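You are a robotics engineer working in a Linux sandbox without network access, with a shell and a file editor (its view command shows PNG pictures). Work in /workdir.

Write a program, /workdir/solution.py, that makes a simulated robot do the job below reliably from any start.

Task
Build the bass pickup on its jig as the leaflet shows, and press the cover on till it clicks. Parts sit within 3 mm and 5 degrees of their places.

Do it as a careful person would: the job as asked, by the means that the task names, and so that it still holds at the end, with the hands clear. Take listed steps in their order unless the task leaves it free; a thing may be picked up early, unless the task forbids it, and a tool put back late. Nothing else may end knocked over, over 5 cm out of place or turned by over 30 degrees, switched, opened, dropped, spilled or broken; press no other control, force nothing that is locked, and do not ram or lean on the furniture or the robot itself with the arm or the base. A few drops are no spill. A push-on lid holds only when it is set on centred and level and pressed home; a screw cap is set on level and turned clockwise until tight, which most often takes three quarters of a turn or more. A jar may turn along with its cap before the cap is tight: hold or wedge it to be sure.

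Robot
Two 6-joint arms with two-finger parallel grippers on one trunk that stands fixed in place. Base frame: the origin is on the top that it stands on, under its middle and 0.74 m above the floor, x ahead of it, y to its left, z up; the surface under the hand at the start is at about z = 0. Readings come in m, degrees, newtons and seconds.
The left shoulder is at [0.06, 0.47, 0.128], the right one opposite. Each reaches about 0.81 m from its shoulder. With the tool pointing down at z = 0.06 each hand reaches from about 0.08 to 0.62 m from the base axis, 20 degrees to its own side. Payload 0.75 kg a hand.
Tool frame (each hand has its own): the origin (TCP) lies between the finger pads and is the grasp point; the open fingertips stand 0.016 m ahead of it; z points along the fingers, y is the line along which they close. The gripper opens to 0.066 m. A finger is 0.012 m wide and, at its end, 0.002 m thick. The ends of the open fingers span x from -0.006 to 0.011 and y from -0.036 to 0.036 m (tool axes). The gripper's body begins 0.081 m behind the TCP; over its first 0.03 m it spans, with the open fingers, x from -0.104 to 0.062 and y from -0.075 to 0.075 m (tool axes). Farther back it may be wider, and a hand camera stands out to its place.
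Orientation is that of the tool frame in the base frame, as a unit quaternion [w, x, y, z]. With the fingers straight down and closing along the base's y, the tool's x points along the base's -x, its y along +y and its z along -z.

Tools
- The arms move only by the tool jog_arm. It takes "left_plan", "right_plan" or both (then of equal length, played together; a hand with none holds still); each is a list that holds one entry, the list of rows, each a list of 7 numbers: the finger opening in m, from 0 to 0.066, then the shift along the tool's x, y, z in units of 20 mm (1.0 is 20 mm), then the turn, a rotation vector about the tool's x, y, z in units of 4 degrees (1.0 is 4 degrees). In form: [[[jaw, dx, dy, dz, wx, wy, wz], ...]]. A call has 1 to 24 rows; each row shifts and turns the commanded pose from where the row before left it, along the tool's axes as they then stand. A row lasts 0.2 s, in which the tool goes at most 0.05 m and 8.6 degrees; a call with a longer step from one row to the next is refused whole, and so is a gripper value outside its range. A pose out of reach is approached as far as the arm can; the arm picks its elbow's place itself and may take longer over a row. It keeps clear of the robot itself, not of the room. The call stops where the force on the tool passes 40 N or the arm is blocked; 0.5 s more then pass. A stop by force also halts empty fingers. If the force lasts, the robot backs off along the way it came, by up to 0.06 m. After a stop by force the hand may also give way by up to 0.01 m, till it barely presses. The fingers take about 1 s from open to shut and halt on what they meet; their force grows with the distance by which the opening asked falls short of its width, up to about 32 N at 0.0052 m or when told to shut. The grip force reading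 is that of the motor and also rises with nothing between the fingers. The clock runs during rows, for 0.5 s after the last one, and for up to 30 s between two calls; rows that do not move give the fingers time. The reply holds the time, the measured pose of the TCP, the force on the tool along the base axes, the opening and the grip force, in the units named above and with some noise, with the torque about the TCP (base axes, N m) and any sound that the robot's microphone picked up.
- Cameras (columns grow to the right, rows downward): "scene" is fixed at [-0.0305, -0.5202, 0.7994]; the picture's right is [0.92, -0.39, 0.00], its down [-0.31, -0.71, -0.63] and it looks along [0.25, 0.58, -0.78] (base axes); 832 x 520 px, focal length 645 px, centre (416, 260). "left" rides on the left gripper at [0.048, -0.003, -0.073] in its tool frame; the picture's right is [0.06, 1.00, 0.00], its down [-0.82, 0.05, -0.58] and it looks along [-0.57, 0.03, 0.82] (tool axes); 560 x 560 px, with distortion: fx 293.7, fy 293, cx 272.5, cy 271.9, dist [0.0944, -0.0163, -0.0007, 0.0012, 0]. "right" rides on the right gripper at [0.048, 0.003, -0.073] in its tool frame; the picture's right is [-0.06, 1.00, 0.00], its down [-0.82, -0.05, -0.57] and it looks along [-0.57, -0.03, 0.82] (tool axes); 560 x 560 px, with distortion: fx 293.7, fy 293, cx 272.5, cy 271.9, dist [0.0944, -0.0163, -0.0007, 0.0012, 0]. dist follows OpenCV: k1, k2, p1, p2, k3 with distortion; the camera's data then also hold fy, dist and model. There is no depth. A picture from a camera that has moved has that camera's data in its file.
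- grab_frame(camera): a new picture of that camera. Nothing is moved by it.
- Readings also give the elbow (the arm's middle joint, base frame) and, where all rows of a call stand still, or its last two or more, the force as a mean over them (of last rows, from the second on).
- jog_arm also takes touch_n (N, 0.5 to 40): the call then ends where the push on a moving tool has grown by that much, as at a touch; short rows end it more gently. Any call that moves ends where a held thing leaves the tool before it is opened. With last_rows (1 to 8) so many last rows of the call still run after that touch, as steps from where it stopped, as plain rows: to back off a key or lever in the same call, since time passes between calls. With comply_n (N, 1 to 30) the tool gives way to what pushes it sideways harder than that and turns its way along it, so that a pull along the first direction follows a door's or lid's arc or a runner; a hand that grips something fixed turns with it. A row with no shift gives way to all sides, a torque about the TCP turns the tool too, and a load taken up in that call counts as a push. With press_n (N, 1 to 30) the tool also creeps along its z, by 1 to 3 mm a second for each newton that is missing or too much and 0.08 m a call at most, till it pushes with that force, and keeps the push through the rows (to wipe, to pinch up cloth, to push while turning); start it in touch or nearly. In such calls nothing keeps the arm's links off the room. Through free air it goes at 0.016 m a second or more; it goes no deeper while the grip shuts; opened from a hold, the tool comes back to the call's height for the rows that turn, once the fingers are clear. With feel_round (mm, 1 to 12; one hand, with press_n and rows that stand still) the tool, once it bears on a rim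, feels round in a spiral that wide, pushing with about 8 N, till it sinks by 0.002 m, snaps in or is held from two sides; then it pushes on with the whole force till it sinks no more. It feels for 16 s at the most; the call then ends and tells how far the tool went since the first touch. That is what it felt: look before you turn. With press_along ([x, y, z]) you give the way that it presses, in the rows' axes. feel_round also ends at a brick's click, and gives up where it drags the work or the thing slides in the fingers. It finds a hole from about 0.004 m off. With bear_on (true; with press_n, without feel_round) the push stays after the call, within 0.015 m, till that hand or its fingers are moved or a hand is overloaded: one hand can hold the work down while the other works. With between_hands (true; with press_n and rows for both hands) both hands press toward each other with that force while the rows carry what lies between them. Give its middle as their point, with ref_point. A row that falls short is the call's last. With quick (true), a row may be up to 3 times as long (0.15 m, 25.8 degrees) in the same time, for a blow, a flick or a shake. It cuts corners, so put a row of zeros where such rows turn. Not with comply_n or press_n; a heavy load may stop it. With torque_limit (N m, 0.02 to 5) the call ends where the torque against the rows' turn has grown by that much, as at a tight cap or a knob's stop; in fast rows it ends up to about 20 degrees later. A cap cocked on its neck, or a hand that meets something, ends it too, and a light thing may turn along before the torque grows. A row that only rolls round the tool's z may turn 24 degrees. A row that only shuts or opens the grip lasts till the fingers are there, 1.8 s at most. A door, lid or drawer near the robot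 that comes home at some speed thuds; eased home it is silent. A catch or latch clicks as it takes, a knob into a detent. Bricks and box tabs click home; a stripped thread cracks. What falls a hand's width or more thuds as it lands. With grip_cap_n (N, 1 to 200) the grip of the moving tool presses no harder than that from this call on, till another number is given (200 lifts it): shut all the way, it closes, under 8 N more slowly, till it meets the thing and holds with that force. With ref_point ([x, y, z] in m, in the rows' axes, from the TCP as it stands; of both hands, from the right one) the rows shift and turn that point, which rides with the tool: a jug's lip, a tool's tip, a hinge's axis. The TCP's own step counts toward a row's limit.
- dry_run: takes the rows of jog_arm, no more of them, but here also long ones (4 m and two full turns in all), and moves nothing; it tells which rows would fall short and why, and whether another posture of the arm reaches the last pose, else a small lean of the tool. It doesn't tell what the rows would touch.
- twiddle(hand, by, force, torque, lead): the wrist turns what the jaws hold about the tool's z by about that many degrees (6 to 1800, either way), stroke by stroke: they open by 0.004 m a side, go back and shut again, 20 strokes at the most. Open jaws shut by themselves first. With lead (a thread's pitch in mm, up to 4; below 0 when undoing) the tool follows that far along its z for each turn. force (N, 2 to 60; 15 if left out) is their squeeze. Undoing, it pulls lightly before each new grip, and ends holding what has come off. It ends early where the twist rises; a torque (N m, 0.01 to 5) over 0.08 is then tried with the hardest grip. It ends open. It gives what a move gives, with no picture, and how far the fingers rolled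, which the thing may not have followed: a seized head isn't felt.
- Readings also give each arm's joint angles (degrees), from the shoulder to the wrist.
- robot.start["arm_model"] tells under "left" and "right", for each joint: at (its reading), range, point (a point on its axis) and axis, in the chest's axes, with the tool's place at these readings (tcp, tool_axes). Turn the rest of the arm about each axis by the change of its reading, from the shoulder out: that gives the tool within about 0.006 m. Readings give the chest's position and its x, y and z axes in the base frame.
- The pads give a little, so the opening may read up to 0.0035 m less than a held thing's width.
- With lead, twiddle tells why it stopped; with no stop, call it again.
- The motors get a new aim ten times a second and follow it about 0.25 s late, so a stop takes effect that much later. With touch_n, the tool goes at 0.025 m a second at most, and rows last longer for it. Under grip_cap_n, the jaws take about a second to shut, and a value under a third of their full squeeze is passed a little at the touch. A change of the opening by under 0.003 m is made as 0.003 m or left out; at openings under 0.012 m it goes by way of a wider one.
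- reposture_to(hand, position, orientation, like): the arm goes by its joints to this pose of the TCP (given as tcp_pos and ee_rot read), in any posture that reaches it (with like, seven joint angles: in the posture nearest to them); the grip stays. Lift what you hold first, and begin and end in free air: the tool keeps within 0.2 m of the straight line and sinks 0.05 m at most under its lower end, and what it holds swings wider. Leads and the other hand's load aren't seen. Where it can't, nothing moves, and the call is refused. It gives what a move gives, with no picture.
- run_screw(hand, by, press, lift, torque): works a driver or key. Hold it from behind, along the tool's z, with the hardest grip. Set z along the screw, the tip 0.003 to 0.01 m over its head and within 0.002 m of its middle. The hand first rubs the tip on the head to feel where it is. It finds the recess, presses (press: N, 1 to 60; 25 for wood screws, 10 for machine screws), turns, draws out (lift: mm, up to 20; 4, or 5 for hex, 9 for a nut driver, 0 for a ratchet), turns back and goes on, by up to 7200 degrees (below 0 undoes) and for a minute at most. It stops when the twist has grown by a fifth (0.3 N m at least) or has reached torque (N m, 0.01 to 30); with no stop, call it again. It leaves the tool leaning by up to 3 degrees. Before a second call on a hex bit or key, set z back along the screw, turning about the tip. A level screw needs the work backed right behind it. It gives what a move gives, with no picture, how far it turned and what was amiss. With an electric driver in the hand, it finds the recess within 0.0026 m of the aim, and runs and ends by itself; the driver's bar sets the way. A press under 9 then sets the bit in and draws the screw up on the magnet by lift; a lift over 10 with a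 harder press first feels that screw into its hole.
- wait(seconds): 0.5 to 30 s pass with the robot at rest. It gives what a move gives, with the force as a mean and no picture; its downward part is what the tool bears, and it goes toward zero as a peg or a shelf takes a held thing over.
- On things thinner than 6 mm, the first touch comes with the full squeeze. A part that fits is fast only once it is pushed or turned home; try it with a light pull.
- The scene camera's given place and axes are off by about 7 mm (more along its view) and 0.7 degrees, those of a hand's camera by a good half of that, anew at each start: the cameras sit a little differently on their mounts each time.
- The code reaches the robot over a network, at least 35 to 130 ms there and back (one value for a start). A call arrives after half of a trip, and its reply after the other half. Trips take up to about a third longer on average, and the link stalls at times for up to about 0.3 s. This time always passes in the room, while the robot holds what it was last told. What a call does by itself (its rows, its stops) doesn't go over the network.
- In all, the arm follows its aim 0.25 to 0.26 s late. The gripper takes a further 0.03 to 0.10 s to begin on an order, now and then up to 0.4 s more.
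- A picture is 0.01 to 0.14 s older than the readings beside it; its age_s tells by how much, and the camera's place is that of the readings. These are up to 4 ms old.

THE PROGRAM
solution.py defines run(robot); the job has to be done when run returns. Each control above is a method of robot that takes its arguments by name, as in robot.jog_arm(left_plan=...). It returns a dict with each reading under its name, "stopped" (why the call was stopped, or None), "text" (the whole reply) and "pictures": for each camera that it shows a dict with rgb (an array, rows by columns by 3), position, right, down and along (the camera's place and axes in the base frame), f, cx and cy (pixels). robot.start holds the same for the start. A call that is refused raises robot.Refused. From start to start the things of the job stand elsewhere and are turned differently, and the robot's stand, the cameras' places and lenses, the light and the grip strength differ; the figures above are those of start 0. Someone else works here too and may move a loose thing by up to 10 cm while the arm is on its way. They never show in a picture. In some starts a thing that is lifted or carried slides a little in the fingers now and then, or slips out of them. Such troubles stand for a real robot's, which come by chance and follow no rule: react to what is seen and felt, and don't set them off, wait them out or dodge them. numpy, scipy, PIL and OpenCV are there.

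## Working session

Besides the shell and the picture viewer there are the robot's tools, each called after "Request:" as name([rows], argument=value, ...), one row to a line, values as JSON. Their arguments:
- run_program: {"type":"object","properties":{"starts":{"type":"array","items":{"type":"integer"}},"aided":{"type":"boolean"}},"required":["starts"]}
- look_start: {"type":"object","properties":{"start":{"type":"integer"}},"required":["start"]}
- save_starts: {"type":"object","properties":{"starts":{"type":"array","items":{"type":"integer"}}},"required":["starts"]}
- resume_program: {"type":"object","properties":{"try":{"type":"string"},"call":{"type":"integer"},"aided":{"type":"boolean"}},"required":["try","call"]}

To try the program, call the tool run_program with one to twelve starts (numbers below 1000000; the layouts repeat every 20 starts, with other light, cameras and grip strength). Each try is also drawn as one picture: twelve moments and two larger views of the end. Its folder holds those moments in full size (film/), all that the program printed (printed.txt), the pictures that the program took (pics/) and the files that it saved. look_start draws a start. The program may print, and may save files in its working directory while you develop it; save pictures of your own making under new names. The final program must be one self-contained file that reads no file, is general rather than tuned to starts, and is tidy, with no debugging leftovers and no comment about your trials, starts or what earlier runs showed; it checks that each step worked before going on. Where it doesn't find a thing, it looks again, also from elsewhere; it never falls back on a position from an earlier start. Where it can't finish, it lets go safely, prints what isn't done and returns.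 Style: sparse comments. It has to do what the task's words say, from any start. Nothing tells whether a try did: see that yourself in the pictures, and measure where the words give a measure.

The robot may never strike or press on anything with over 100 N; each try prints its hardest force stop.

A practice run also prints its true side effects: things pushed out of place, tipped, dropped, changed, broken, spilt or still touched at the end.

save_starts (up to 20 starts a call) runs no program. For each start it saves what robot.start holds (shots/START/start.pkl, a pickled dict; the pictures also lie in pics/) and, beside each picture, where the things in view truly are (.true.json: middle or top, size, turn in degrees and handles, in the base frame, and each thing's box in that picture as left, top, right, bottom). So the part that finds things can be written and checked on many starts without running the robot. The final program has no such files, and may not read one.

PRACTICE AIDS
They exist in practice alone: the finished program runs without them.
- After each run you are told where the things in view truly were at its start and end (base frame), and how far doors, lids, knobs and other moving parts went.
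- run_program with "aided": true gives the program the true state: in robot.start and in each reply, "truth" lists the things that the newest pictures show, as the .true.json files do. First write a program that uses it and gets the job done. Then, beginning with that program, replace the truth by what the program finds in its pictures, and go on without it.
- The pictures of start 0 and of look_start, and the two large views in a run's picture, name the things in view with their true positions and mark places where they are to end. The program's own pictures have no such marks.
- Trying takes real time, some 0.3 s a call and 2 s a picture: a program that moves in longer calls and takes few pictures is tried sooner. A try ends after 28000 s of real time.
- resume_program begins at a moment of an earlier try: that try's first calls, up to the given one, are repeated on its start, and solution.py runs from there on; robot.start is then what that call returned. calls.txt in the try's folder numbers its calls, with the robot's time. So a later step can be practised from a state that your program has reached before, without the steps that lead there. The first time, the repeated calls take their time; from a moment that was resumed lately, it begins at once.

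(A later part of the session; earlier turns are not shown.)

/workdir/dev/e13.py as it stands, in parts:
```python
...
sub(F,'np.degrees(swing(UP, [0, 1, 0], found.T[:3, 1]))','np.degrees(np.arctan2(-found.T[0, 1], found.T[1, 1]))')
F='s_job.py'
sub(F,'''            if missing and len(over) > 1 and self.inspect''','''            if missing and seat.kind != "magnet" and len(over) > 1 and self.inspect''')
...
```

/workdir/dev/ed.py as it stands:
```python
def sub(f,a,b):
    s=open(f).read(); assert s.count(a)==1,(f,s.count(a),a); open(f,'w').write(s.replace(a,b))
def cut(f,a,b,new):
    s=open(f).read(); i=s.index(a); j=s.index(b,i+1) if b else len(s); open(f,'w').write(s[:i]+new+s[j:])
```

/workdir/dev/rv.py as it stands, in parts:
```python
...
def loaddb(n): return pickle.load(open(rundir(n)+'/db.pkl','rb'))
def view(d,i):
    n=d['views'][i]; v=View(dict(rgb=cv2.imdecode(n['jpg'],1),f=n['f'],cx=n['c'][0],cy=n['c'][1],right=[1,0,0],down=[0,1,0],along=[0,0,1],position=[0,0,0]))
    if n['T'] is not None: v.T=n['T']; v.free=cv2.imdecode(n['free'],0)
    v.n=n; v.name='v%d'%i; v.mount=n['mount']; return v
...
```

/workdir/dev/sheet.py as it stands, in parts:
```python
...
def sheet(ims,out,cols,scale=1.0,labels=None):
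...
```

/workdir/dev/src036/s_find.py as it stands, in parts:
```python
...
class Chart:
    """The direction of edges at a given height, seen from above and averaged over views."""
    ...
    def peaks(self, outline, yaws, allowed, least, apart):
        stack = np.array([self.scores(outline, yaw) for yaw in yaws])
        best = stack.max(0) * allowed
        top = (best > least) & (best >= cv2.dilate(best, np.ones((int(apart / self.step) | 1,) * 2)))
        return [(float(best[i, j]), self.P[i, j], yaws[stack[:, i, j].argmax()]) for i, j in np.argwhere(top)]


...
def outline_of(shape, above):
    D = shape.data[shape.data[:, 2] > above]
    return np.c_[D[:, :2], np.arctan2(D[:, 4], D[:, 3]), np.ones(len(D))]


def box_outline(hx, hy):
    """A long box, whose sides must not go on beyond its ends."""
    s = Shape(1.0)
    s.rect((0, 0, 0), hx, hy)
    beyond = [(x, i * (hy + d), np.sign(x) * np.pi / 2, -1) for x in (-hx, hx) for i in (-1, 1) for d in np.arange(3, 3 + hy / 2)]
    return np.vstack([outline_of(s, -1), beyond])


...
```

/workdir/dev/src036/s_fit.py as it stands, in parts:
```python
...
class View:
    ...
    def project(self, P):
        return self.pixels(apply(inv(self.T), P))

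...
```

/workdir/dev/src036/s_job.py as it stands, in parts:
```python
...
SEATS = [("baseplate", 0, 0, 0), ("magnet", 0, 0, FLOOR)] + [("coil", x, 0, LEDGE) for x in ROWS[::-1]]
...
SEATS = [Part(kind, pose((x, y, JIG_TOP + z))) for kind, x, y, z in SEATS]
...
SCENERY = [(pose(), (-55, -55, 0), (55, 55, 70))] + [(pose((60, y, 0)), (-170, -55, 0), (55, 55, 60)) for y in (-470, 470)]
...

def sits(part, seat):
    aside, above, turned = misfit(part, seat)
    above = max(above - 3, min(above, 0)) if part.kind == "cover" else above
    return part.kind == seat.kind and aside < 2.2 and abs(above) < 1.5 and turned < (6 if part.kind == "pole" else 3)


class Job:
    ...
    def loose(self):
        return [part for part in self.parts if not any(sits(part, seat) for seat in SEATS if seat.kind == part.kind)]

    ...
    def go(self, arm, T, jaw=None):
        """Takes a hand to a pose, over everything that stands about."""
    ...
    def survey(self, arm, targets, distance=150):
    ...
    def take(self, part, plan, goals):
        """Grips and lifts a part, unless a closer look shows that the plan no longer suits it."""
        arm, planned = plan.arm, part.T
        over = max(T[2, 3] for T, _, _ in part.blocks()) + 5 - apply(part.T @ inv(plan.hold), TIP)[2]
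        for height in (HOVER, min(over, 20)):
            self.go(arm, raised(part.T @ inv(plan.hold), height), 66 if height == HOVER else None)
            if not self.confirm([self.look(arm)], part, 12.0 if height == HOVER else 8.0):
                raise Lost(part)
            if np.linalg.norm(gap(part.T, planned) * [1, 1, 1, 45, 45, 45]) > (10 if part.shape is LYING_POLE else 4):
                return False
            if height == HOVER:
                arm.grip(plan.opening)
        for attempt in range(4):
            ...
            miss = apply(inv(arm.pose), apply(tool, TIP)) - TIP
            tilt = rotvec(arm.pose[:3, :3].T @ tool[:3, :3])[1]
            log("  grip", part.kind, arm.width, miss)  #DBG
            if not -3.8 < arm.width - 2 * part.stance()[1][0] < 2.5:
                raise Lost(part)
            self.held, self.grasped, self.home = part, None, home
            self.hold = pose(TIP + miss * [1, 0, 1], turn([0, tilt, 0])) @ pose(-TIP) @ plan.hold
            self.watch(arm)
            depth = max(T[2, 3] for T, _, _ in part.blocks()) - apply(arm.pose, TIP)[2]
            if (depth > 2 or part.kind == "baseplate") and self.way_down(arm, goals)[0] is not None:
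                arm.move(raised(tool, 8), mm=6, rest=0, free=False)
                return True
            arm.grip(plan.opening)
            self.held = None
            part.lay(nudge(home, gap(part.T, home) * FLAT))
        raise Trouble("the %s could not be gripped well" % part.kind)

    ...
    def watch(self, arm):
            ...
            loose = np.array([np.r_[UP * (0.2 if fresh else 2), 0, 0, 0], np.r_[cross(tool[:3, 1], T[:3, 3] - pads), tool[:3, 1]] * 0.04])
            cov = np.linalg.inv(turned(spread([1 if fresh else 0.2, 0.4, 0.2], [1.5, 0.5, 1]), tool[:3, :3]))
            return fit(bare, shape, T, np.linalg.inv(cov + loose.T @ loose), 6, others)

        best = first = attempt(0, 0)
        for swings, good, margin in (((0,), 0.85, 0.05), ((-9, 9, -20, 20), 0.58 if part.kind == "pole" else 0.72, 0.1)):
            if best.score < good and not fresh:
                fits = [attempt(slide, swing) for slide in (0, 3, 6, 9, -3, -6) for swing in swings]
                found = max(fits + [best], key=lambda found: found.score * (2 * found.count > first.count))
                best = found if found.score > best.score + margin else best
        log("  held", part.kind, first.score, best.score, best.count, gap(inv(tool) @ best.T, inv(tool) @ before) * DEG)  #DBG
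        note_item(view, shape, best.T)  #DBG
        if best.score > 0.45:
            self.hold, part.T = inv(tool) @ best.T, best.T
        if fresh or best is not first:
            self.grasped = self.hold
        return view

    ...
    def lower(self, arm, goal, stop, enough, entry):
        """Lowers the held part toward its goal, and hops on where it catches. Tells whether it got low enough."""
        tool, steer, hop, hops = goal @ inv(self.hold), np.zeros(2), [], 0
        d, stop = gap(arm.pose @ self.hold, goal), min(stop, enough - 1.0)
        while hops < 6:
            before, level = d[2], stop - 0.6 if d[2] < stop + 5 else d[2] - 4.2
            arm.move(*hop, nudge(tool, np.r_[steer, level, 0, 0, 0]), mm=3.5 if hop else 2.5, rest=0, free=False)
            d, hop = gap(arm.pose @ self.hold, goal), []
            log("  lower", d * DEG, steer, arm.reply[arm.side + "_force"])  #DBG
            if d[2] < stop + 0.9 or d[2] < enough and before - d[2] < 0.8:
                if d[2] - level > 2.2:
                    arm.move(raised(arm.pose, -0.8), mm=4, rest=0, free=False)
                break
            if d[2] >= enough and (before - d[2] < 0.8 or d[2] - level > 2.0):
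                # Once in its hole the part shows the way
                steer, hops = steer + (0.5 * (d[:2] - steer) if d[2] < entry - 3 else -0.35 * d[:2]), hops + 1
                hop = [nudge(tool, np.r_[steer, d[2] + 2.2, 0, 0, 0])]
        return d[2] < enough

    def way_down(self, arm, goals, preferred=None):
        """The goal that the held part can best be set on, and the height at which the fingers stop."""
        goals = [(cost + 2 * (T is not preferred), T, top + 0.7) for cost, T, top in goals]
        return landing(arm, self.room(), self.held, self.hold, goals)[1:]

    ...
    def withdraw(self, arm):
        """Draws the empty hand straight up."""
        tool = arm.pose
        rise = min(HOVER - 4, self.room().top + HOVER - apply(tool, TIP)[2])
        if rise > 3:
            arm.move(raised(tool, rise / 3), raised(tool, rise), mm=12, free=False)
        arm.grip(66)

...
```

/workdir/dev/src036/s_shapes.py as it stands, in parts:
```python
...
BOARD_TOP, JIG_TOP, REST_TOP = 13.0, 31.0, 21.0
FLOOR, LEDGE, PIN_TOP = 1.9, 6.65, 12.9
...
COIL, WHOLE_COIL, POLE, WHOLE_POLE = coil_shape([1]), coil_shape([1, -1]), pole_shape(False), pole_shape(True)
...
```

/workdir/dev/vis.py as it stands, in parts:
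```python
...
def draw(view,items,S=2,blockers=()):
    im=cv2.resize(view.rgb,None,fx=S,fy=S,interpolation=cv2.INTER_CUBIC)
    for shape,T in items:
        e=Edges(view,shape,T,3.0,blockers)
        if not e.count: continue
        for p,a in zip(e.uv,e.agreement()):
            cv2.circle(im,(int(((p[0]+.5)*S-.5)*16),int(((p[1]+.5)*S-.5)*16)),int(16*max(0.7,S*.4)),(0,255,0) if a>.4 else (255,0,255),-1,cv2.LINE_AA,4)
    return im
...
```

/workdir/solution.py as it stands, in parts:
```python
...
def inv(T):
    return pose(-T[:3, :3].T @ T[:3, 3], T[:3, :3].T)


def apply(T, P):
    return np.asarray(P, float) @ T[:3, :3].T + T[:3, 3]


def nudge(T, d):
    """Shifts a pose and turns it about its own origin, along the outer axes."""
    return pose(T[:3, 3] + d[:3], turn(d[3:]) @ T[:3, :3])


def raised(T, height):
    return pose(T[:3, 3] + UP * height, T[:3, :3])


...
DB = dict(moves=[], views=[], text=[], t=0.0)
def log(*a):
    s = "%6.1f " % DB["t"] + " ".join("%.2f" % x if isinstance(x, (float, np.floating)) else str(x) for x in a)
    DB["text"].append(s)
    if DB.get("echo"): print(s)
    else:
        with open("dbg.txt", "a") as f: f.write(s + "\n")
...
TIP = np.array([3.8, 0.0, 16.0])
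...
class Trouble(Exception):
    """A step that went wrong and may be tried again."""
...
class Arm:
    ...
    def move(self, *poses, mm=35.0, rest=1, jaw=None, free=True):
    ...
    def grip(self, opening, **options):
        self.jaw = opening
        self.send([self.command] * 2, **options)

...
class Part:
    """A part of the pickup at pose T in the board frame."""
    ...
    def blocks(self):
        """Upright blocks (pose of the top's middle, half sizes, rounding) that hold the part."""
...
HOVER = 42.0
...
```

```bash
cd /workdir/dev && python - <<'E'
from ed import *
f='s_job.py'
sub(f,'''def sits(part, seat):''','''def bite(tool, part):
    """How far below a part's top the fingertips are."""
    return max(T[2, 3] for T, _, _ in part.blocks()) - apply(tool, TIP)[2]


def sits(part, seat):''')
sub(f,'''        over = max(T[2, 3] for T, _, _ in part.blocks()) + 5 - apply(part.T @ inv(plan.hold), TIP)[2]
        for height in (HOVER, min(over, 20)):''','''        for height in (HOVER, min(bite(part.T @ inv(plan.hold), part) + 5, 20)):''')
sub(f,'''            depth = max(T[2, 3] for T, _, _ in part.blocks()) - apply(arm.pose, TIP)[2]
            if (depth > 2 or part.kind''','''            if (bite(arm.pose, part) > 2 or part.kind''')
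sub(f,'''                found = max(fits + [best], key=lambda found: found.score * (2 * found.count > first.count))
''','''                fits = [found for found in fits if 2 * found.count > first.count and bite(tool, Part(part.kind, found.T)) > 0]
                found = max(fits + [best], key=lambda found: found.score)
''')
sub(f,'''                steer, hops = steer + (0.5 * (d[:2] - steer) if d[2] < entry - 3 else -0.35 * d[:2]), hops + 1
''','''                steer, hops = (0.5 * (steer + d[:2]), hops + 0.5) if d[2] < entry - 3 else (steer - 0.35 * d[:2], hops + 1)
''')
E
cat > x9.py <<'E'


Plain = Job


class Job(Plain):
    """fault injection (aided): lets poles fall on the assembly and records views with the truth"""

    def put(self, arm, goals, seat=None):
        if not hasattr(self, "rng"):
            self.rng = np.random.default_rng(int(np.asarray(self.robot.start["pictures"]["left"]["rgb"], np.int64).sum()))
            self.first, self.drops = int(self.rng.integers(4, 9)), 0
            DB["cases"] = []
        if seat is not None and seat.kind == "pole" and SEATS.index(seat) >= self.first:
            goal, stop = self.way_down(arm, goals)
            at = np.r_[self.rng.uniform(-30, 30), self.rng.uniform(-52, 52), 56 + self.rng.uniform(0, 14)]
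            T = goal @ inv(self.hold)
            T = nudge(T, np.r_[at - goal[:3, 3], 0, 0, 0])
            try:
                self.go(arm, raised(T, 15))
                arm.move(T)
            except Trouble:
                pass
            log("INJECT", (arm.pose @ self.hold)[:3, 3])
            arm.grip(30)
            part, self.held = self.held, None
            self.parts.remove(part)
            self.withdraw(arm)
            n = len(DB["views"])
            views = self.survey(arm, [(at[0] + dx, at[1] + dy, 0) for dx, dy in ((0, 0), (50, 50), (-50, 50), (-50, -50), (50, -50))])
            self.survey(arm, [(0, 0, 0)])
            truth = self.robot.grab_frame(camera=arm.side)["truth"]
            DB["cases"].append(dict(views=list(range(n, n + len(views))), truth=truth, parts=[(p.kind, p.T, p.score) for p in self.parts], trunk=self.trunk, at=at))
            log("TRUTH", [(t["centre"], t["yaw"], t["tilt"]) for t in truth if t["name"] == "pole piece"])
            self.drops += 1
            self.troubles = 99 if self.drops > 4 or not any(p.kind == "pole" and p.upright for p in self.loose()) else -1
            raise Trouble("injected")
        return Plain.put(self, arm, goals, seat)
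E
./mk && cat x9.py >> ../solution.py
```

```text
2035 ../solution.py
```

Request:
run_program(starts=[140,141,142,143,157,158], aided=true)

```text
start 140: the program ran to its end; ended at 469 s after 357 calls; force stops 0; side effects: none; picture: runs/037_start140/film.png
truly, at the start (base frame, m): pickup baseplate middle [0.206, 0.21, 0.027], turned -90.0 degrees; bar magnet middle [0.281, 0.21, 0.023], turned -90.0 degrees; pickup coil middle [0.376, -0.058, 0.019], turned 179.0 degrees; pickup coil middle [0.378, 0.072, 0.019], turned 77.0 degrees; pole piece middle [0.122, -0.152, 0.01], turned -111.0 degrees; pole piece middle [0.163, -0.157, 0.023], turned 128.0 degrees; pole piece middle [0.268, 0.121, 0.023], turned -24.0 degrees; pole piece middle [0.151, -0.263, 0.01], turned 145.0 degrees; pole piece middle [0.141, 0.128, 0.01], turned -85.0 degrees; pole piece middle [0.137, -0.205, 0.01], turned -171.0 degrees; pole piece middle [0.277, -0.137, 0.023], turned 17.0 degrees; pole piece middle [0.144, -0.237, 0.01], turned 33.0 degrees; pickup cover middle [0.345, -0.233, 0.023], turned -2.0 degrees; pickup jig middle [0.251, 0.005, 0.026], turned -90.0 degrees; pickup work board middle [0.276, 0.005, 0.011], turned -90.0 degrees; bass pickup leaflet middle [0.537, 0.02, 0.133], turned -89.0 degrees
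truly, at the end (base frame, m): pickup baseplate middle [0.25, 0.005, 0.037], turned -90.0 degrees; pickup coil middle [0.262, 0.005, 0.044], turned -90.0 degrees; pickup coil middle [0.239, 0.005, 0.044], turned 90.0 degrees; pole piece middle [0.262, 0.014, 0.043], turned 166.0 degrees; pole piece middle [0.262, -0.005, 0.043], turned 134.0 degrees; pole piece middle [0.231, -0.009, 0.054], turned 4.0 degrees; pole piece middle [0.257, -0.036, 0.06], turned -148.0 degrees; pole piece middle [0.326, 0.045, 0.018], turned 104.0 degrees; pole piece middle [0.261, 0.033, 0.043], turned -149.0 degrees; pole piece middle [0.262, -0.024, 0.043], turned 43.0 degrees; pole piece middle [0.231, 0.007, 0.06], turned 83.0 degrees; pickup cover middle [0.345, -0.233, 0.023], turned -2.0 degrees; art brush middle [0.629, -0.61, 0.125], turned 5.0 degrees; sanding block middle [0.626, -0.445, 0.015], turned -15.0 degrees; art brush middle [0.636, -0.62, 0.126], turned 9.0 degrees; art brush middle [0.621, -0.643, 0.126], turned -72.0 degrees
Not done: 4 of 8 pole not in place, 1 of 1 cover not in place, cover not clicked on

start 141: the program ran to its end; ended at 500 s after 363 calls; force stops 0; side effects: none; picture: runs/037_start141/film.png
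truly, at the start (base frame, m): pickup baseplate middle [0.206, 0.21, 0.027], turned -90.0 degrees; bar magnet middle [0.281, 0.21, 0.023], turned -90.0 degrees; pickup coil middle [0.378, -0.069, 0.019], turned 56.0 degrees; pickup coil middle [0.318, 0.115, 0.019], turned -163.0 degrees; pole piece middle [0.179, -0.18, 0.023], turned 19.0 degrees; pole piece middle [0.28, -0.149, 0.023], turned -108.0 degrees; pole piece middle [0.128, -0.143, 0.01], turned -53.0 degrees; pole piece middle [0.286, -0.264, 0.023], turned 149.0 degrees; pole piece middle [0.224, 0.129, 0.023], turned 64.0 degrees; pole piece middle [0.277, -0.098, 0.023], turned 80.0 degrees; pole piece middle [0.153, 0.109, 0.01], turned -26.0 degrees; pole piece middle [0.144, -0.262, 0.01], turned 129.0 degrees; pickup cover middle [0.364, -0.201, 0.023], turned -36.0 degrees; pickup jig middle [0.251, 0.005, 0.026], turned -90.0 degrees; bass pickup leaflet middle [0.536, 0.005, 0.133], turned -90.0 degrees; pickup work board middle [0.276, 0.005, 0.011], turned -90.0 degrees
truly, at the end (base frame, m): pickup baseplate middle [0.251, 0.005, 0.037], turned -90.0 degrees; bar magnet middle [0.251, 0.005, 0.035], turned -90.0 degrees; pickup coil middle [0.263, 0.006, 0.044], turned 90.0 degrees; pickup coil middle [0.239, 0.005, 0.044], turned 90.0 degrees; pole piece middle [0.263, 0.015, 0.043], turned 41.0 degrees; pole piece middle [0.263, -0.004, 0.043], turned -74.0 degrees; pole piece middle [0.255, 0.006, 0.06], turned -100.0 degrees; pole piece middle [0.263, 0.035, 0.043], turned -149.0 degrees; pole piece middle [0.253, 0.031, 0.06], turned 53.0 degrees; pole piece middle [0.263, -0.023, 0.043], turned 104.0 degrees; pole piece middle [0.244, 0.016, 0.06], turned -10.0 degrees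; pole piece middle [0.234, -0.044, 0.041], turned -169.0 degrees; pickup cover middle [0.364, -0.201, 0.023], turned -36.0 degrees; flannel middle [0.365, 0.433, 0.02], its own corners [[0.36, 0.536, 0.001], [0.299, 0.426, 0.002], [0.37, 0.309, 0.014], [0.435, 0.53, 0.001]], 30% lying open; sanding block middle [0.626, -0.445, 0.015], turned -15.0 degrees; tall glass middle [0.614, -0.624, 0.075], turned -90.0 degrees
Not done: 4 of 8 pole not in place, 1 of 1 cover not in place, cover not clicked on

start 142: the program ran to its end; ended at 399 s after 306 calls; force stops 0; side effects: none; picture: runs/037_start142/film.png
truly, at the start (base frame, m): pickup baseplate middle [0.206, 0.21, 0.027], turned -90.0 degrees; bar magnet middle [0.281, 0.21, 0.023], turned -90.0 degrees; pickup coil middle [0.361, 0.208, 0.019], turned -55.0 degrees; pickup coil middle [0.372, -0.022, 0.019], turned -120.0 degrees; pole piece middle [0.272, -0.141, 0.023], turned 40.0 degrees; pole piece middle [0.111, -0.142, 0.01], turned -17.0 degrees; pole piece middle [0.127, 0.129, 0.01], turned -39.0 degrees; pole piece middle [0.345, -0.286, 0.005], turned -1.0 degrees; pole piece middle [0.165, -0.118, 0.023], turned 69.0 degrees; pole piece middle [0.253, -0.091, 0.023], turned -89.0 degrees; pole piece middle [0.187, -0.083, 0.023], turned 47.0 degrees; pole piece middle [0.275, -0.263, 0.023], turned -95.0 degrees; pickup cover middle [0.354, -0.196, 0.023], turned 117.0 degrees; pickup jig middle [0.251, 0.005, 0.026], turned -90.0 degrees; pickup work board middle [0.276, 0.005, 0.011], turned -90.0 degrees; bass pickup leaflet middle [0.527, 0.027, 0.133], turned -93.0 degrees
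truly, at the end (base frame, m): pickup baseplate middle [0.251, 0.005, 0.037], turned -90.0 degrees; bar magnet middle [0.251, 0.006, 0.035], turned -90.0 degrees; pickup coil middle [0.239, 0.005, 0.044], turned -90.0 degrees; pickup coil middle [0.262, 0.005, 0.044], turned -90.0 degrees; pole piece middle [0.261, -0.024, 0.043], turned 78.0 degrees; pole piece middle [0.252, 0.022, 0.06], turned -70.0 degrees; pole piece middle [0.127, 0.129, 0.01], turned -39.0 degrees; pole piece middle [0.345, -0.286, 0.005], turned -1.0 degrees; pole piece middle [0.239, -0.05, 0.036], turned 0.0 degrees; pole piece middle [0.232, 0.029, 0.06], turned -75.0 degrees; pole piece middle [0.256, 0.031, 0.06], turned 69.0 degrees; pole piece middle [0.222, 0.051, 0.041], turned -32.0 degrees; pickup cover middle [0.354, -0.196, 0.023], turned 117.0 degrees; flannel middle [0.365, 0.433, 0.02], its own corners [[0.36, 0.536, 0.001], [0.299, 0.426, 0.002], [0.37, 0.309, 0.014], [0.435, 0.53, 0.001]], 30% lying open; sanding block middle [0.626, -0.445, 0.015], turned -15.0 degrees; tall glass middle [0.615, -0.623, 0.075], turned -90.0 degrees
Not done: 7 of 8 pole not in place, 1 of 1 cover not in place, cover not clicked on

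start 143: the program ran to its end; ended at 387 s after 302 calls; force stops 0; side effects: none; picture: runs/037_start143/film.png
truly, at the start (base frame, m): pickup baseplate middle [0.206, 0.21, 0.027], turned -90.0 degrees; bar magnet middle [0.281, 0.21, 0.023], turned -90.0 degrees; pickup coil middle [0.339, 0.136, 0.019], turned 127.0 degrees; pickup coil middle [0.376, 0.011, 0.019], turned -63.0 degrees; pole piece middle [0.182, 0.076, 0.023], turned 37.0 degrees; pole piece middle [0.257, -0.091, 0.023], turned 144.0 degrees; pole piece middle [0.115, -0.105, 0.01], turned -15.0 degrees; pole piece middle [0.198, -0.092, 0.023], turned -150.0 degrees; pole piece middle [0.15, -0.139, 0.005], turned -91.0 degrees; pole piece middle [0.164, -0.183, 0.023], turned 23.0 degrees; pole piece middle [0.275, -0.281, 0.01], turned 14.0 degrees; pickup cover middle [0.328, -0.228, 0.023], turned 179.0 degrees; pickup jig middle [0.251, 0.005, 0.026], turned -90.0 degrees; pickup work board middle [0.276, 0.005, 0.011], turned -90.0 degrees; bass pickup leaflet middle [0.529, -0.057, 0.133], turned -89.0 degrees; sanding block middle [0.626, -0.445, 0.015], turned -15.0 degrees
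truly, at the end (base frame, m): pickup baseplate middle [0.251, 0.005, 0.037], turned -90.0 degrees; bar magnet middle [0.251, 0.005, 0.035], turned -90.0 degrees; pickup coil middle [0.239, 0.006, 0.044], turned 90.0 degrees; pickup coil middle [0.262, 0.006, 0.044], turned -90.0 degrees; pole piece middle [0.262, -0.023, 0.043], turned 44.0 degrees; pole piece middle [0.327, -0.019, 0.018], turned 88.0 degrees; pole piece middle [0.217, -0.008, 0.036], turned -90.0 degrees; pole piece middle [0.224, -0.286, 0.005], turned 180.0 degrees; pole piece middle [0.26, -0.008, 0.054], turned 144.0 degrees; pole piece middle [0.15, -0.139, 0.005], turned -91.0 degrees; pole piece middle [0.253, 0.005, 0.06], turned 40.0 degrees; pole piece middle [0.238, 0.0, 0.06], turned 75.0 degrees; pickup cover middle [0.341, -0.193, 0.023], turned 180.0 degrees; art brush middle [0.629, -0.61, 0.125], turned 5.0 degrees; sanding block middle [0.626, -0.445, 0.015], turned -15.0 degrees; art brush middle [0.636, -0.62, 0.126], turned 9.0 degrees
Not done: 7 of 8 pole not in place, 1 of 1 cover not in place, cover not clicked on

start 157: the program ran to its end; ended at 465 s after 344 calls; force stops 0; side effects: none; picture: runs/037_start157/film.png
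truly, at the start (base frame, m): pickup baseplate middle [0.156, 0.16, 0.027], turned -90.0 degrees; bar magnet middle [0.231, 0.16, 0.023], turned -90.0 degrees; pickup coil middle [0.308, -0.088, 0.019], turned 16.0 degrees; pickup coil middle [0.336, -0.013, 0.019], turned -146.0 degrees; pole piece middle [0.075, -0.221, 0.01], turned -135.0 degrees; pole piece middle [0.13, -0.228, 0.023], turned -57.0 degrees; pole piece middle [0.064, -0.249, 0.01], turned 170.0 degrees; pole piece middle [0.108, -0.341, 0.01], turned 63.0 degrees; pole piece middle [0.093, -0.173, 0.01], turned 175.0 degrees; pole piece middle [0.127, -0.109, 0.023], turned 81.0 degrees; pole piece middle [0.135, -0.151, 0.023], turned -60.0 degrees; pole piece middle [0.127, -0.284, 0.023], turned 23.0 degrees; pickup cover middle [0.291, -0.233, 0.023], turned 16.0 degrees; flannel middle [0.315, 0.383, 0.02], its own corners [[0.31, 0.486, 0.001], [0.249, 0.376, 0.002], [0.32, 0.259, 0.014], [0.385, 0.48, 0.001]], 30% lying open; glue bottle middle [0.586, 0.685, 0.088], turned -70.0 degrees; bass pickup leaflet middle [0.486, -0.045, 0.133], turned -90.0 degrees
truly, at the end (base frame, m): pickup baseplate middle [0.201, -0.045, 0.037], turned -90.0 degrees; bar magnet middle [0.201, -0.046, 0.035], turned -90.0 degrees; pickup coil middle [0.212, -0.046, 0.044], turned 90.0 degrees; pickup coil middle [0.189, -0.046, 0.044], turned -90.0 degrees; pole piece middle [0.189, -0.021, 0.06], turned 166.0 degrees; pole piece middle [0.212, -0.055, 0.043], turned -32.0 degrees; pole piece middle [0.281, -0.116, 0.018], turned 74.0 degrees; pole piece middle [0.228, -0.078, 0.041], turned 48.0 degrees; pole piece middle [0.187, 0.01, 0.036], turned 34.0 degrees; pole piece middle [0.377,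 -0.078, 0.005], turned -161.0 degrees; pole piece middle [0.212, -0.074, 0.043], turned -90.0 degrees; pole piece middle [0.212, -0.036, 0.043], turned 66.0 degrees; pickup cover middle [0.291, -0.233, 0.023], turned 16.0 degrees; flannel middle [0.315, 0.383, 0.02], its own corners [[0.31, 0.486, 0.001], [0.249, 0.376, 0.002], [0.32, 0.259, 0.014], [0.385, 0.48, 0.001]], 30% lying open; sanding block middle [0.576, -0.495, 0.015], turned -15.0 degrees; art brush middle [0.579, -0.66, 0.125], turned 5.0 degrees
Not done: 5 of 8 pole not in place, 1 of 1 cover not in place, cover not clicked on

start 158: the program ran to its end; ended at 421 s after 331 calls; force stops 0; side effects: none; picture: runs/037_start158/film.png
truly, at the start (base frame, m): pickup baseplate middle [0.206, 0.21, 0.027], turned -90.0 degrees; bar magnet middle [0.281, 0.21, 0.023], turned -90.0 degrees; pickup coil middle [0.389, 0.208, 0.019], turned -45.0 degrees; pickup coil middle [0.36, -0.068, 0.019], turned 37.0 degrees; pole piece middle [0.134, -0.158, 0.01], turned 91.0 degrees; pole piece middle [0.167, -0.129, 0.023], turned 145.0 degrees; pole piece middle [0.128, -0.189, 0.01], turned 165.0 degrees; pole piece middle [0.151, -0.231, 0.005], turned 90.0 degrees; pole piece middle [0.274, -0.153, 0.023], turned 65.0 degrees; pole piece middle [0.225, -0.095, 0.023], turned -5.0 degrees; pole piece middle [0.124, -0.135, 0.01], turned 17.0 degrees; pole piece middle [0.325, -0.262, 0.023], turned -58.0 degrees; pickup cover middle [0.331, -0.175, 0.023], turned -90.0 degrees; pickup jig middle [0.251, 0.005, 0.026], turned -90.0 degrees; bass pickup leaflet middle [0.536, 0.005, 0.133], turned -90.0 degrees; pickup work board middle [0.276, 0.005, 0.011], turned -90.0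 degrees
truly, at the end (base frame, m): pickup baseplate middle [0.251, 0.005, 0.037], turned -90.0 degrees; bar magnet middle [0.251, 0.005, 0.035], turned -90.0 degrees; pickup coil middle [0.239, 0.005, 0.044], turned -90.0 degrees; pickup coil middle [0.262, 0.004, 0.044], turned 90.0 degrees; pole piece middle [0.223, 0.029, 0.041], turned 75.0 degrees; pole piece middle [0.262, 0.014, 0.043], turned 165.0 degrees; pole piece middle [0.279, -0.059, 0.036], turned -175.0 degrees; pole piece middle [0.151, -0.231, 0.005], turned 90.0 degrees; pole piece middle [0.262, -0.024, 0.043], turned 105.0 degrees; pole piece middle [0.262, -0.005, 0.043], turned 15.0 degrees; pole piece middle [0.23, -0.006, 0.054], turned 40.0 degrees; pole piece middle [0.262, 0.033, 0.043], turned -14.0 degrees; pickup cover middle [0.331, -0.175, 0.023], turned -90.0 degrees; flannel middle [0.365, 0.433, 0.02], its own corners [[0.36, 0.536, 0.001], [0.299, 0.426, 0.002], [0.37, 0.309, 0.014], [0.435, 0.53, 0.001]], 30% lying open; sanding block middle [0.626, -0.445, 0.015], turned -15.0 degrees; tall glass middle [0.615, -0.623, 0.075], turned -90.0 degrees
Not done: 4 of 8 pole not in place, 1 of 1 cover not in place, cover not clicked on
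```

```bash
cd /workdir/dev && ./mk >/dev/null; cat > t28.py <<'E'
"""stray poles on the assembly"""
from rv import *
from s_find import *
from s_job import SCENERY, SEATS
import time
JIG={'140':(251,5),'141':(251,5),'142':(251,5),'143':(251,5),'157':(201,-45),'158':(251,5)}
def cases():
    for s,j in JIG.items():
        d=loaddb('37_'+s)
        for k,c in enumerate(d['cases']):
            K=[]
            for kind,T,score in c['parts']:
                p=Part(kind,T); p.score=score; K.append(p)
            tr=[(np.array(t['centre'])*1000-[*j,0],t['yaw'],t['tilt']) for t in c['truth'] if t['name']=='pole piece']
            tr=[t for t in tr if not any(p.kind=='pole' and np.linalg.norm(p.centre-t[0])<4 for p in K) and abs(t[0][0])<130 and abs(t[0][1])<130]
            yield s,k,d,c,K,tr
    d=loaddb('36_155'); K=[Part(s.kind,s.T) for s in SEATS[:6]]
    for p in K: p.score=0.9
    yield '155',0,d,dict(views=list(range(68,73)),trunk=np.array([-201,45]),at=np.array([11,10,0])),K,[(np.array([14,18,54.]),0,90)]
if __name__=='__main__':
    ims=[];lab=[]
    for s,k,d,c,K,tr in cases():
        print(s,k,[(np.round(t[0]).tolist(),t[1],t[2]) for t in tr])
        if k==len(d.get('cases',[0]))-1:
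            for i in c['views'][:3]:
                v=view(d,i); cc=v.project(np.array([0,0,45.])); h=125
                im=cv2.copyMakeBorder(draw(v,[],1),h,h,h,h,0); x,y=int(cc[0]),int(cc[1])
                ims.append(cv2.resize(im[y:y+2*h,x:x+2*h],None,fx=1.3,fy=1.3,interpolation=cv2.INTER_CUBIC)); lab.append('%s %d'%(s,i))
    sheet(ims[:18],'a.png',6,labels=lab[:18])
E
python t28.py
```

```text
140 0 [([-20.0, 2.0, 60.0], 83.0, 0)]
140 1 [([6.0, -41.0, 60.0], -148.0, 0), ([-20.0, 2.0, 60.0], 83.0, 0)]
140 2 [([-20.0, -14.0, 54.0], 4.0, 90), ([6.0, -41.0, 60.0], -148.0, 0), ([-20.0, 2.0, 60.0], 83.0, 0)]
140 3 [([-20.0, -14.0, 54.0], 4.0, 90), ([6.0, -41.0, 60.0], -148.0, 0), ([75.0, 40.0, 18.0], 104.0, 90), ([-20.0, 2.0, 60.0], 83.0, 0)]
141 0 [([4.0, 1.0, 60.0], -100.0, 0)]
141 1 [([4.0, 1.0, 60.0], -100.0, 0), ([-17.0, -49.0, 41.0], -169.0, 0)]
141 2 [([4.0, 1.0, 60.0], -100.0, 0), ([2.0, 26.0, 60.0], 53.0, 0), ([-17.0, -49.0, 41.0], -169.0, 0)]
141 3 [([4.0, 1.0, 60.0], -100.0, 0), ([2.0, 26.0, 60.0], 53.0, 0), ([-7.0, 11.0, 60.0], -10.0, 0), ([-17.0, -49.0, 41.0], -169.0, 0)]
142 0 [([-19.0, 24.0, 60.0], -74.0, 0)]
142 1 [([-19.0, 24.0, 60.0], -74.0, 0), ([5.0, 26.0, 60.0], 69.0, 0)]
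142 2 [([-12.0, -55.0, 36.0], 0.0, 90), ([-19.0, 24.0, 60.0], -74.0, 0), ([5.0, 26.0, 60.0], 69.0, 0)]
142 3 [([-12.0, -55.0, 36.0], 0.0, 90), ([-19.0, 24.0, 60.0], -74.0, 0), ([5.0, 26.0, 60.0], 69.0, 0), ([-29.0, 46.0, 41.0], -32.0, 0)]
142 4 [([1.0, 17.0, 60.0], -70.0, 0), ([-12.0, -55.0, 36.0], 0.0, 90), ([-19.0, 24.0, 60.0], -75.0, 0), ([5.0, 26.0, 60.0], 69.0, 0), ([-29.0, 46.0, 41.0], -32.0, 0)]Traceback (most recent call last):
  File "/workdir/dev/t28.py", line 28, in <module>
    ims.append(cv2.resize(im[y:y+2*h,x:x+2*h],None,fx=1.3,fy=1.3,interpolation=cv2.INTER_CUBIC)); lab.append('%s %d'%(s,i))
               ~~~~~~~~~~^^^^^^^^^^^^^^^^^^^^^^^^^^^^^^^^^^^^^^^^^^^^^^^^^^^^^^^^^^^^^^^^^^^^^^
cv2.error: OpenCV(4.12.0) /io/opencv/modules/imgproc/src/resize.cpp:4208: error: (-215:Assertion failed) !ssize.empty() in function 'resize'
```

View /workdir/dev/a.png

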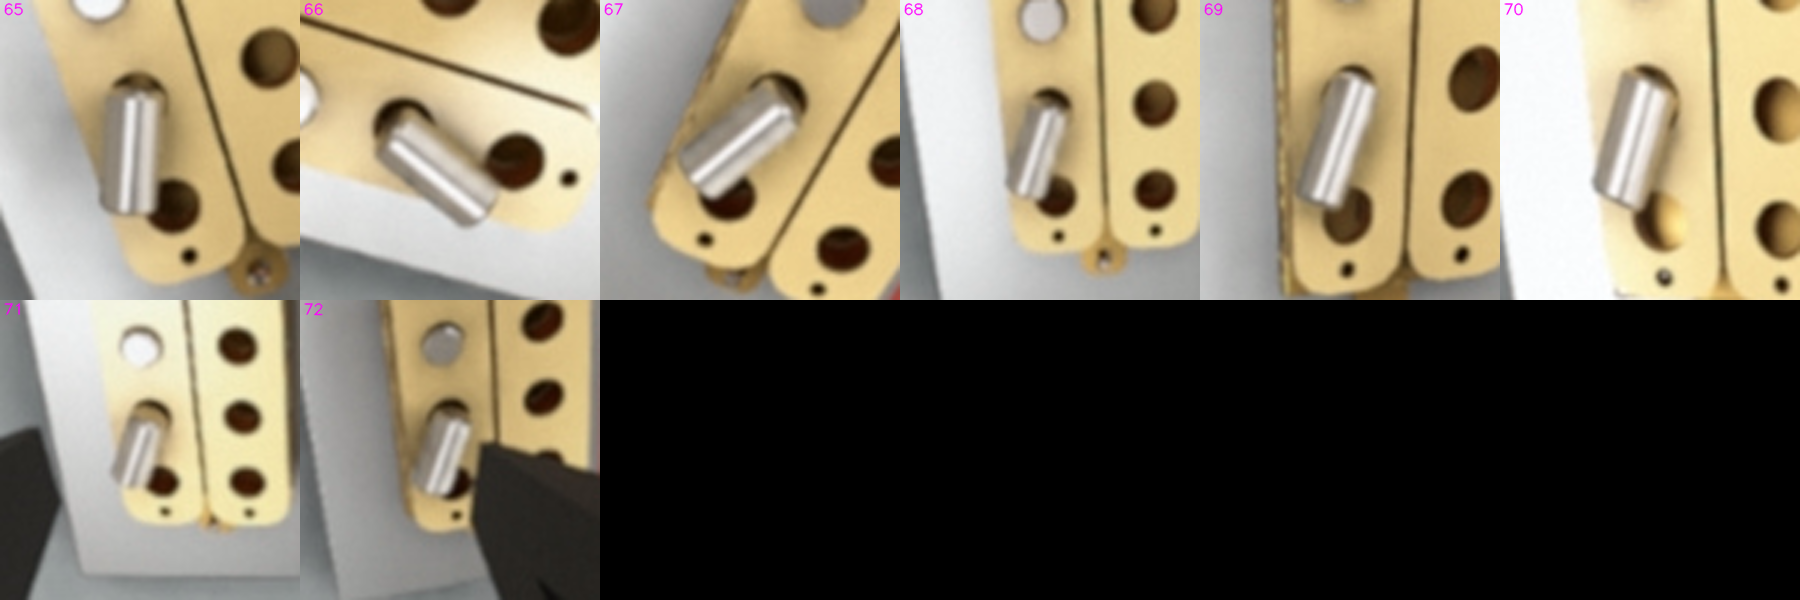

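```bash
cd /workdir/dev && python - <<'E'
from ed import *
sub('t28.py',"for i in c['views'][:3]:","for i in c['views'][:5]:")
sub('t28.py',"h=125\n","h=125\n                if not (60<cc[0]<500 and 60<cc[1]<330) or sum(l.startswith(s) for l in lab)>2: continue\n")
E
python t28.py | tail -16
```

```text
142 3 [([-12.0, -55.0, 36.0], 0.0, 90), ([-19.0, 24.0, 60.0], -74.0, 0), ([5.0, 26.0, 60.0], 69.0, 0), ([-29.0, 46.0, 41.0], -32.0, 0)]
142 4 [([1.0, 17.0, 60.0], -70.0, 0), ([-12.0, -55.0, 36.0], 0.0, 90), ([-19.0, 24.0, 60.0], -75.0, 0), ([5.0, 26.0, 60.0], 69.0, 0), ([-29.0, 46.0, 41.0], -32.0, 0)]
143 0 [([76.0, -24.0, 18.0], 88.0, 90)]
143 1 [([76.0, -24.0, 18.0], 88.0, 90), ([9.0, -13.0, 54.0], 144.0, 91)]
143 2 [([76.0, -24.0, 18.0], 88.0, 90), ([9.0, -13.0, 54.0], 144.0, 91), ([2.0, 0.0, 60.0], 40.0, 0)]
143 3 [([76.0, -24.0, 18.0], 88.0, 90), ([9.0, -13.0, 54.0], 144.0, 91), ([2.0, 0.0, 60.0], 40.0, 0), ([-13.0, -5.0, 60.0], 75.0, 0)]
143 4 [([76.0, -24.0, 18.0], 88.0, 90), ([-34.0, -13.0, 36.0], -90.0, 90), ([9.0, -13.0, 54.0], 144.0, 91), ([2.0, 0.0, 60.0], 40.0, 0), ([-13.0, -5.0, 60.0], 75.0, 0)]
157 0 []
157 1 [([-14.0, 55.0, 36.0], 34.0, 90)]
157 2 [([-12.0, 24.0, 60.0], 166.0, 0), ([-14.0, 55.0, 36.0], 34.0, 90)]
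157 3 [([-12.0, 24.0, 60.0], 166.0, 0), ([80.0, -71.0, 18.0], 74.0, 90), ([-14.0, 55.0, 36.0], 34.0, 90)]
157 4 [([-12.0, 24.0, 60.0], 166.0, 0), ([80.0, -71.0, 18.0], 74.0, 90), ([27.0, -33.0, 41.0], 48.0, 0), ([-14.0, 55.0, 36.0], 34.0, 90)]
158 0 [([-28.0, 24.0, 41.0], 75.0, 0)]
158 1 [([-28.0, 24.0, 41.0], 75.0, 0), ([-21.0, -11.0, 54.0], 40.0, 91)]
158 2 [([-28.0, 24.0, 41.0], 75.0, 0), ([28.0, -64.0, 36.0], -175.0, 90), ([-21.0, -11.0, 54.0], 40.0, 91)]
155 0 [([14.0, 18.0, 54.0], 0, 90)]
```

View /workdir/dev/a.png

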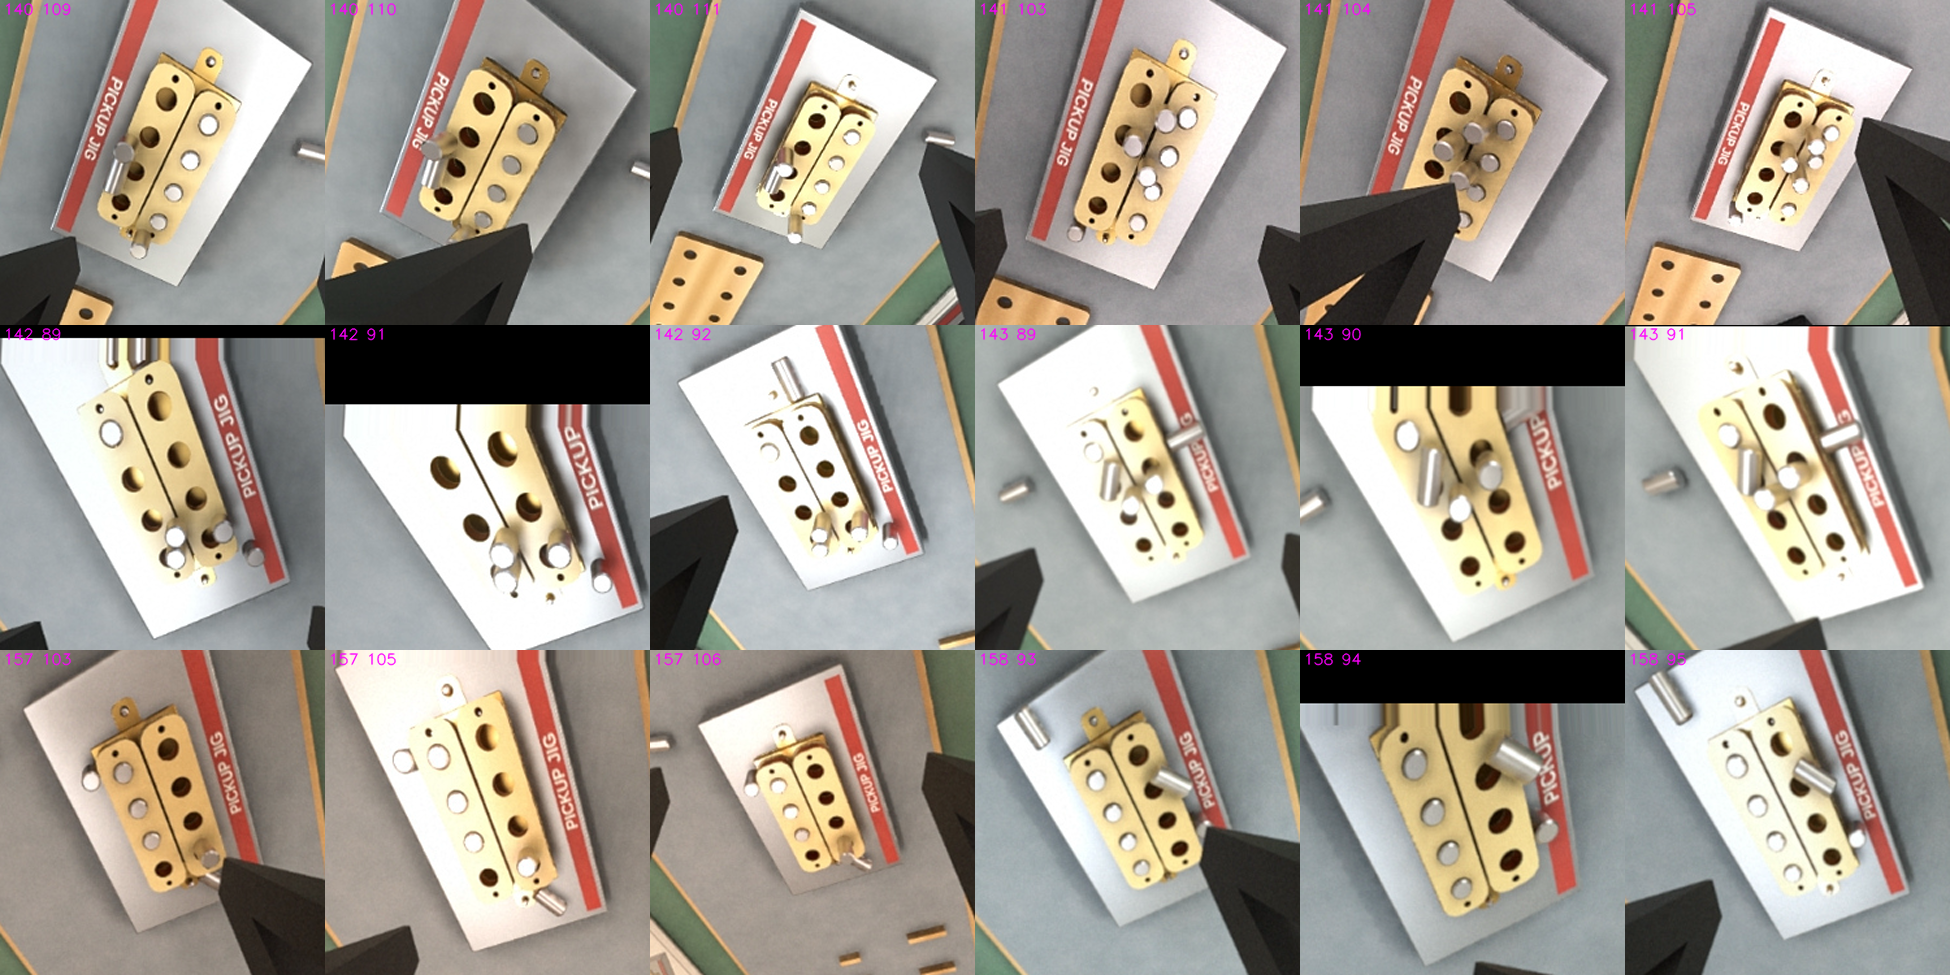

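```bash
cd /workdir/dev && cat > t29.py <<'E'
from t28 import *
DECK=JIG_TOP+LEDGE+12.3
for s,k,d,c,K,tr in cases():
    V=[view(d,i) for i in c['views']]
    masks=[v.free for v in V]
    line=[]
    for lying,top,step,outline,yaws in ((0,19.6,0.8,outline_of(POLE,19),[0]),(1,7.5,1.0,box_outline(3.2,10),np.arange(0,180,12)),(2,4.75,1.0,box_outline(4.6,10),np.arange(0,180,12))):
        for level in (JIG_TOP,DECK):
            ch=Chart(V,masks,(-70,-100),(70,100),level+top,step)
            x,y=abs(ch.P[...,0]),abs(ch.P[...,1])
            ok=(x<24)&(y<44) if level==DECK else (x<46)&(y<76)&((x>24)|(y>44))
            pk=sorted(ch.peaks(outline,yaws,ok.astype(np.uint8),0.15,9),key=lambda p:-p[0])
            T=[t for t in tr if abs(t[0][2]-level-(4.75 if lying else 10))<3 and (t[2]>45)==bool(lying)]
            hit=lambda p:any(np.linalg.norm(p[1][:2]-t[0][:2])<4.5 for t in T)
            line.append('%d/%d %d:'%(lying,level,len(T))+' '.join(('*%.2f' if hit(p) else '%.2f')%p[0] for j,p in enumerate(pk) if hit(p) or j<len(T)+1))
    print(s,k,' | '.join(line))
E
time python t29.py
```

```text
140 0 0/31 0:0.34 | 0/49 1:*0.57 0.44 | 1/31 0:0.55 | 1/49 0:0.52 | 2/31 0:0.60 | 2/49 0:0.60
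140 1 0/31 0:0.21 | 0/49 2:*0.56 *0.53 0.43 | 1/31 0:0.53 | 1/49 0:0.49 | 2/31 0:0.62 | 2/49 0:0.57
140 2 0/31 0:0.39 | 0/49 2:*0.60 *0.57 0.40 | 1/31 0:0.56 | 1/49 1:*0.52 0.49 | 2/31 0:0.63 | 2/49 1:0.57 0.57 *0.38
140 3 0/31 0:0.44 | 0/49 2:*0.56 *0.51 0.36 | 1/31 0:0.55 | 1/49 1:*0.52 0.43 | 2/31 0:0.65 | 2/49 1:0.54 0.53 *0.38
141 0 0/31 0:0.47 | 0/49 1:*0.63 0.44 | 1/31 0:0.66 | 1/49 0:0.45 | 2/31 0:0.60 | 2/49 0:0.57
141 1 0/31 1:*0.72 0.25 | 0/49 1:*0.52 0.38 | 1/31 0:0.53 | 1/49 0:0.44 | 2/31 0:0.59 | 2/49 0:0.56
141 2 0/31 1:*0.53 0.20 | 0/49 2:*0.64 *0.60 0.40 | 1/31 0:0.51 | 1/49 0:0.48 | 2/31 0:0.62 | 2/49 0:0.58
141 3 0/31 1:*0.51 0.41 | 0/49 3:*0.67 *0.67 *0.64 0.42 | 1/31 0:0.55 | 1/49 0:0.45 | 2/31 0:0.65 | 2/49 0:0.57
142 0 0/31 0:0.47 | 0/49 1:*0.62 0.36 | 1/31 0:0.61 | 1/49 0:0.56 | 2/31 0:0.64 | 2/49 0:0.57
142 1 0/31 0:0.48 | 0/49 2:*0.58 *0.52 0.44 | 1/31 0:0.67 | 1/49 0:0.49 | 2/31 0:0.61 | 2/49 0:0.57
142 2 0/31 0:0.24 | 0/49 2:*0.53 *0.41 0.33 | 1/31 1:*0.85 0.53 | 1/49 0:0.51 | 2/31 1:*0.76 0.61 | 2/49 0:0.54
142 3 0/31 1:*0.60 0.48 | 0/49 2:*0.71 *0.57 0.52 | 1/31 1:*0.83 0.72 | 1/49 0:0.53 | 2/31 1:*0.81 0.63 | 2/49 0:0.60
142 4 0/31 1:*0.58 0.44 | 0/49 3:*0.69 *0.63 *0.56 0.35 | 1/31 1:*0.85 0.72 | 1/49 0:0.43 | 2/31 1:*0.75 0.63 | 2/49 0:0.55
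143 0 0/31 0:0.48 | 0/49 0:0.38 | 1/31 0:0.57 | 1/49 0:0.45 | 2/31 0:0.62 | 2/49 0:0.56
143 1 0/31 0:0.23 | 0/49 0:0.50 | 1/31 0:0.57 | 1/49 1:*0.64 0.44 | 2/31 0:0.62 | 2/49 1:0.57 0.57 *0.51
143 2 0/31 0:0.43 | 0/49 1:*0.59 0.53 | 1/31 0:0.55 | 1/49 1:*0.71 0.44 | 2/31 0:0.61 | 2/49 1:*0.57 0.55
143 3 0/31 0:0.26 | 0/49 2:*0.68 *0.62 0.49 | 1/31 0:0.54 | 1/49 1:*0.68 0.51 | 2/31 0:0.59 | 2/49 1:0.60 0.58 *0.49
143 4 0/31 0:0.30 | 0/49 2:*0.71 *0.66 0.51 | 1/31 1:*0.73 0.57 | 1/49 1:*0.66 0.45 | 2/31 1:0.60 0.57 *0.54 | 2/49 1:0.59 *0.52
157 0 0/31 0:0.22 | 0/49 0:0.36 | 1/31 0:0.52 | 1/49 0:0.43 | 2/31 0:0.63 | 2/49 0:0.56
157 1 0/31 0:0.46 | 0/49 0:0.46 | 1/31 1:0.71 *0.63 | 1/49 0:0.50 | 2/31 1:0.62 0.61 *0.57 | 2/49 0:0.62
157 2 0/31 0:0.44 | 0/49 1:*0.73 0.38 | 1/31 1:*0.63 0.63 | 1/49 0:0.51 | 2/31 1:0.66 0.58 *0.56 | 2/49 0:0.60
157 3 0/31 0:0.22 | 0/49 1:*0.53 0.37 | 1/31 1:*0.58 0.51 | 1/49 0:0.45 | 2/31 1:0.62 0.56 *0.51 | 2/49 0:0.59
157 4 0/31 1:*0.68 0.31 | 0/49 1:*0.58 0.30 | 1/31 1:*0.56 0.53 | 1/49 0:0.40 | 2/31 1:0.64 0.55 *0.48 | 2/49 0:0.54
158 0 0/31 1:*0.70 0.47 | 0/49 0:0.37 | 1/31 0:0.64 | 1/49 0:0.40 | 2/31 0:0.64 | 2/49 0:0.53
158 1 0/31 1:*0.67 0.29 | 0/49 0:0.48 | 1/31 0:0.53 | 1/49 1:*0.78 0.44 | 2/31 0:0.61 | 2/49 1:0.56 *0.56
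158 2 0/31 1:*0.68 0.25 | 0/49 0:0.45 | 1/31 1:*0.80 0.76 | 1/49 1:*0.75 0.50 | 2/31 1:*0.75 0.65 | 2/49 1:0.56 0.54
155 0 0/31 0:0.31 | 0/49 0:0.38 | 1/31 0:0.57 | 1/49 1:*0.75 0.47 | 2/31 0:0.60 | 2/49 1:*0.64 0.60
real	0m21.362s
user	0m21.234s
sys	0m0.147s
```

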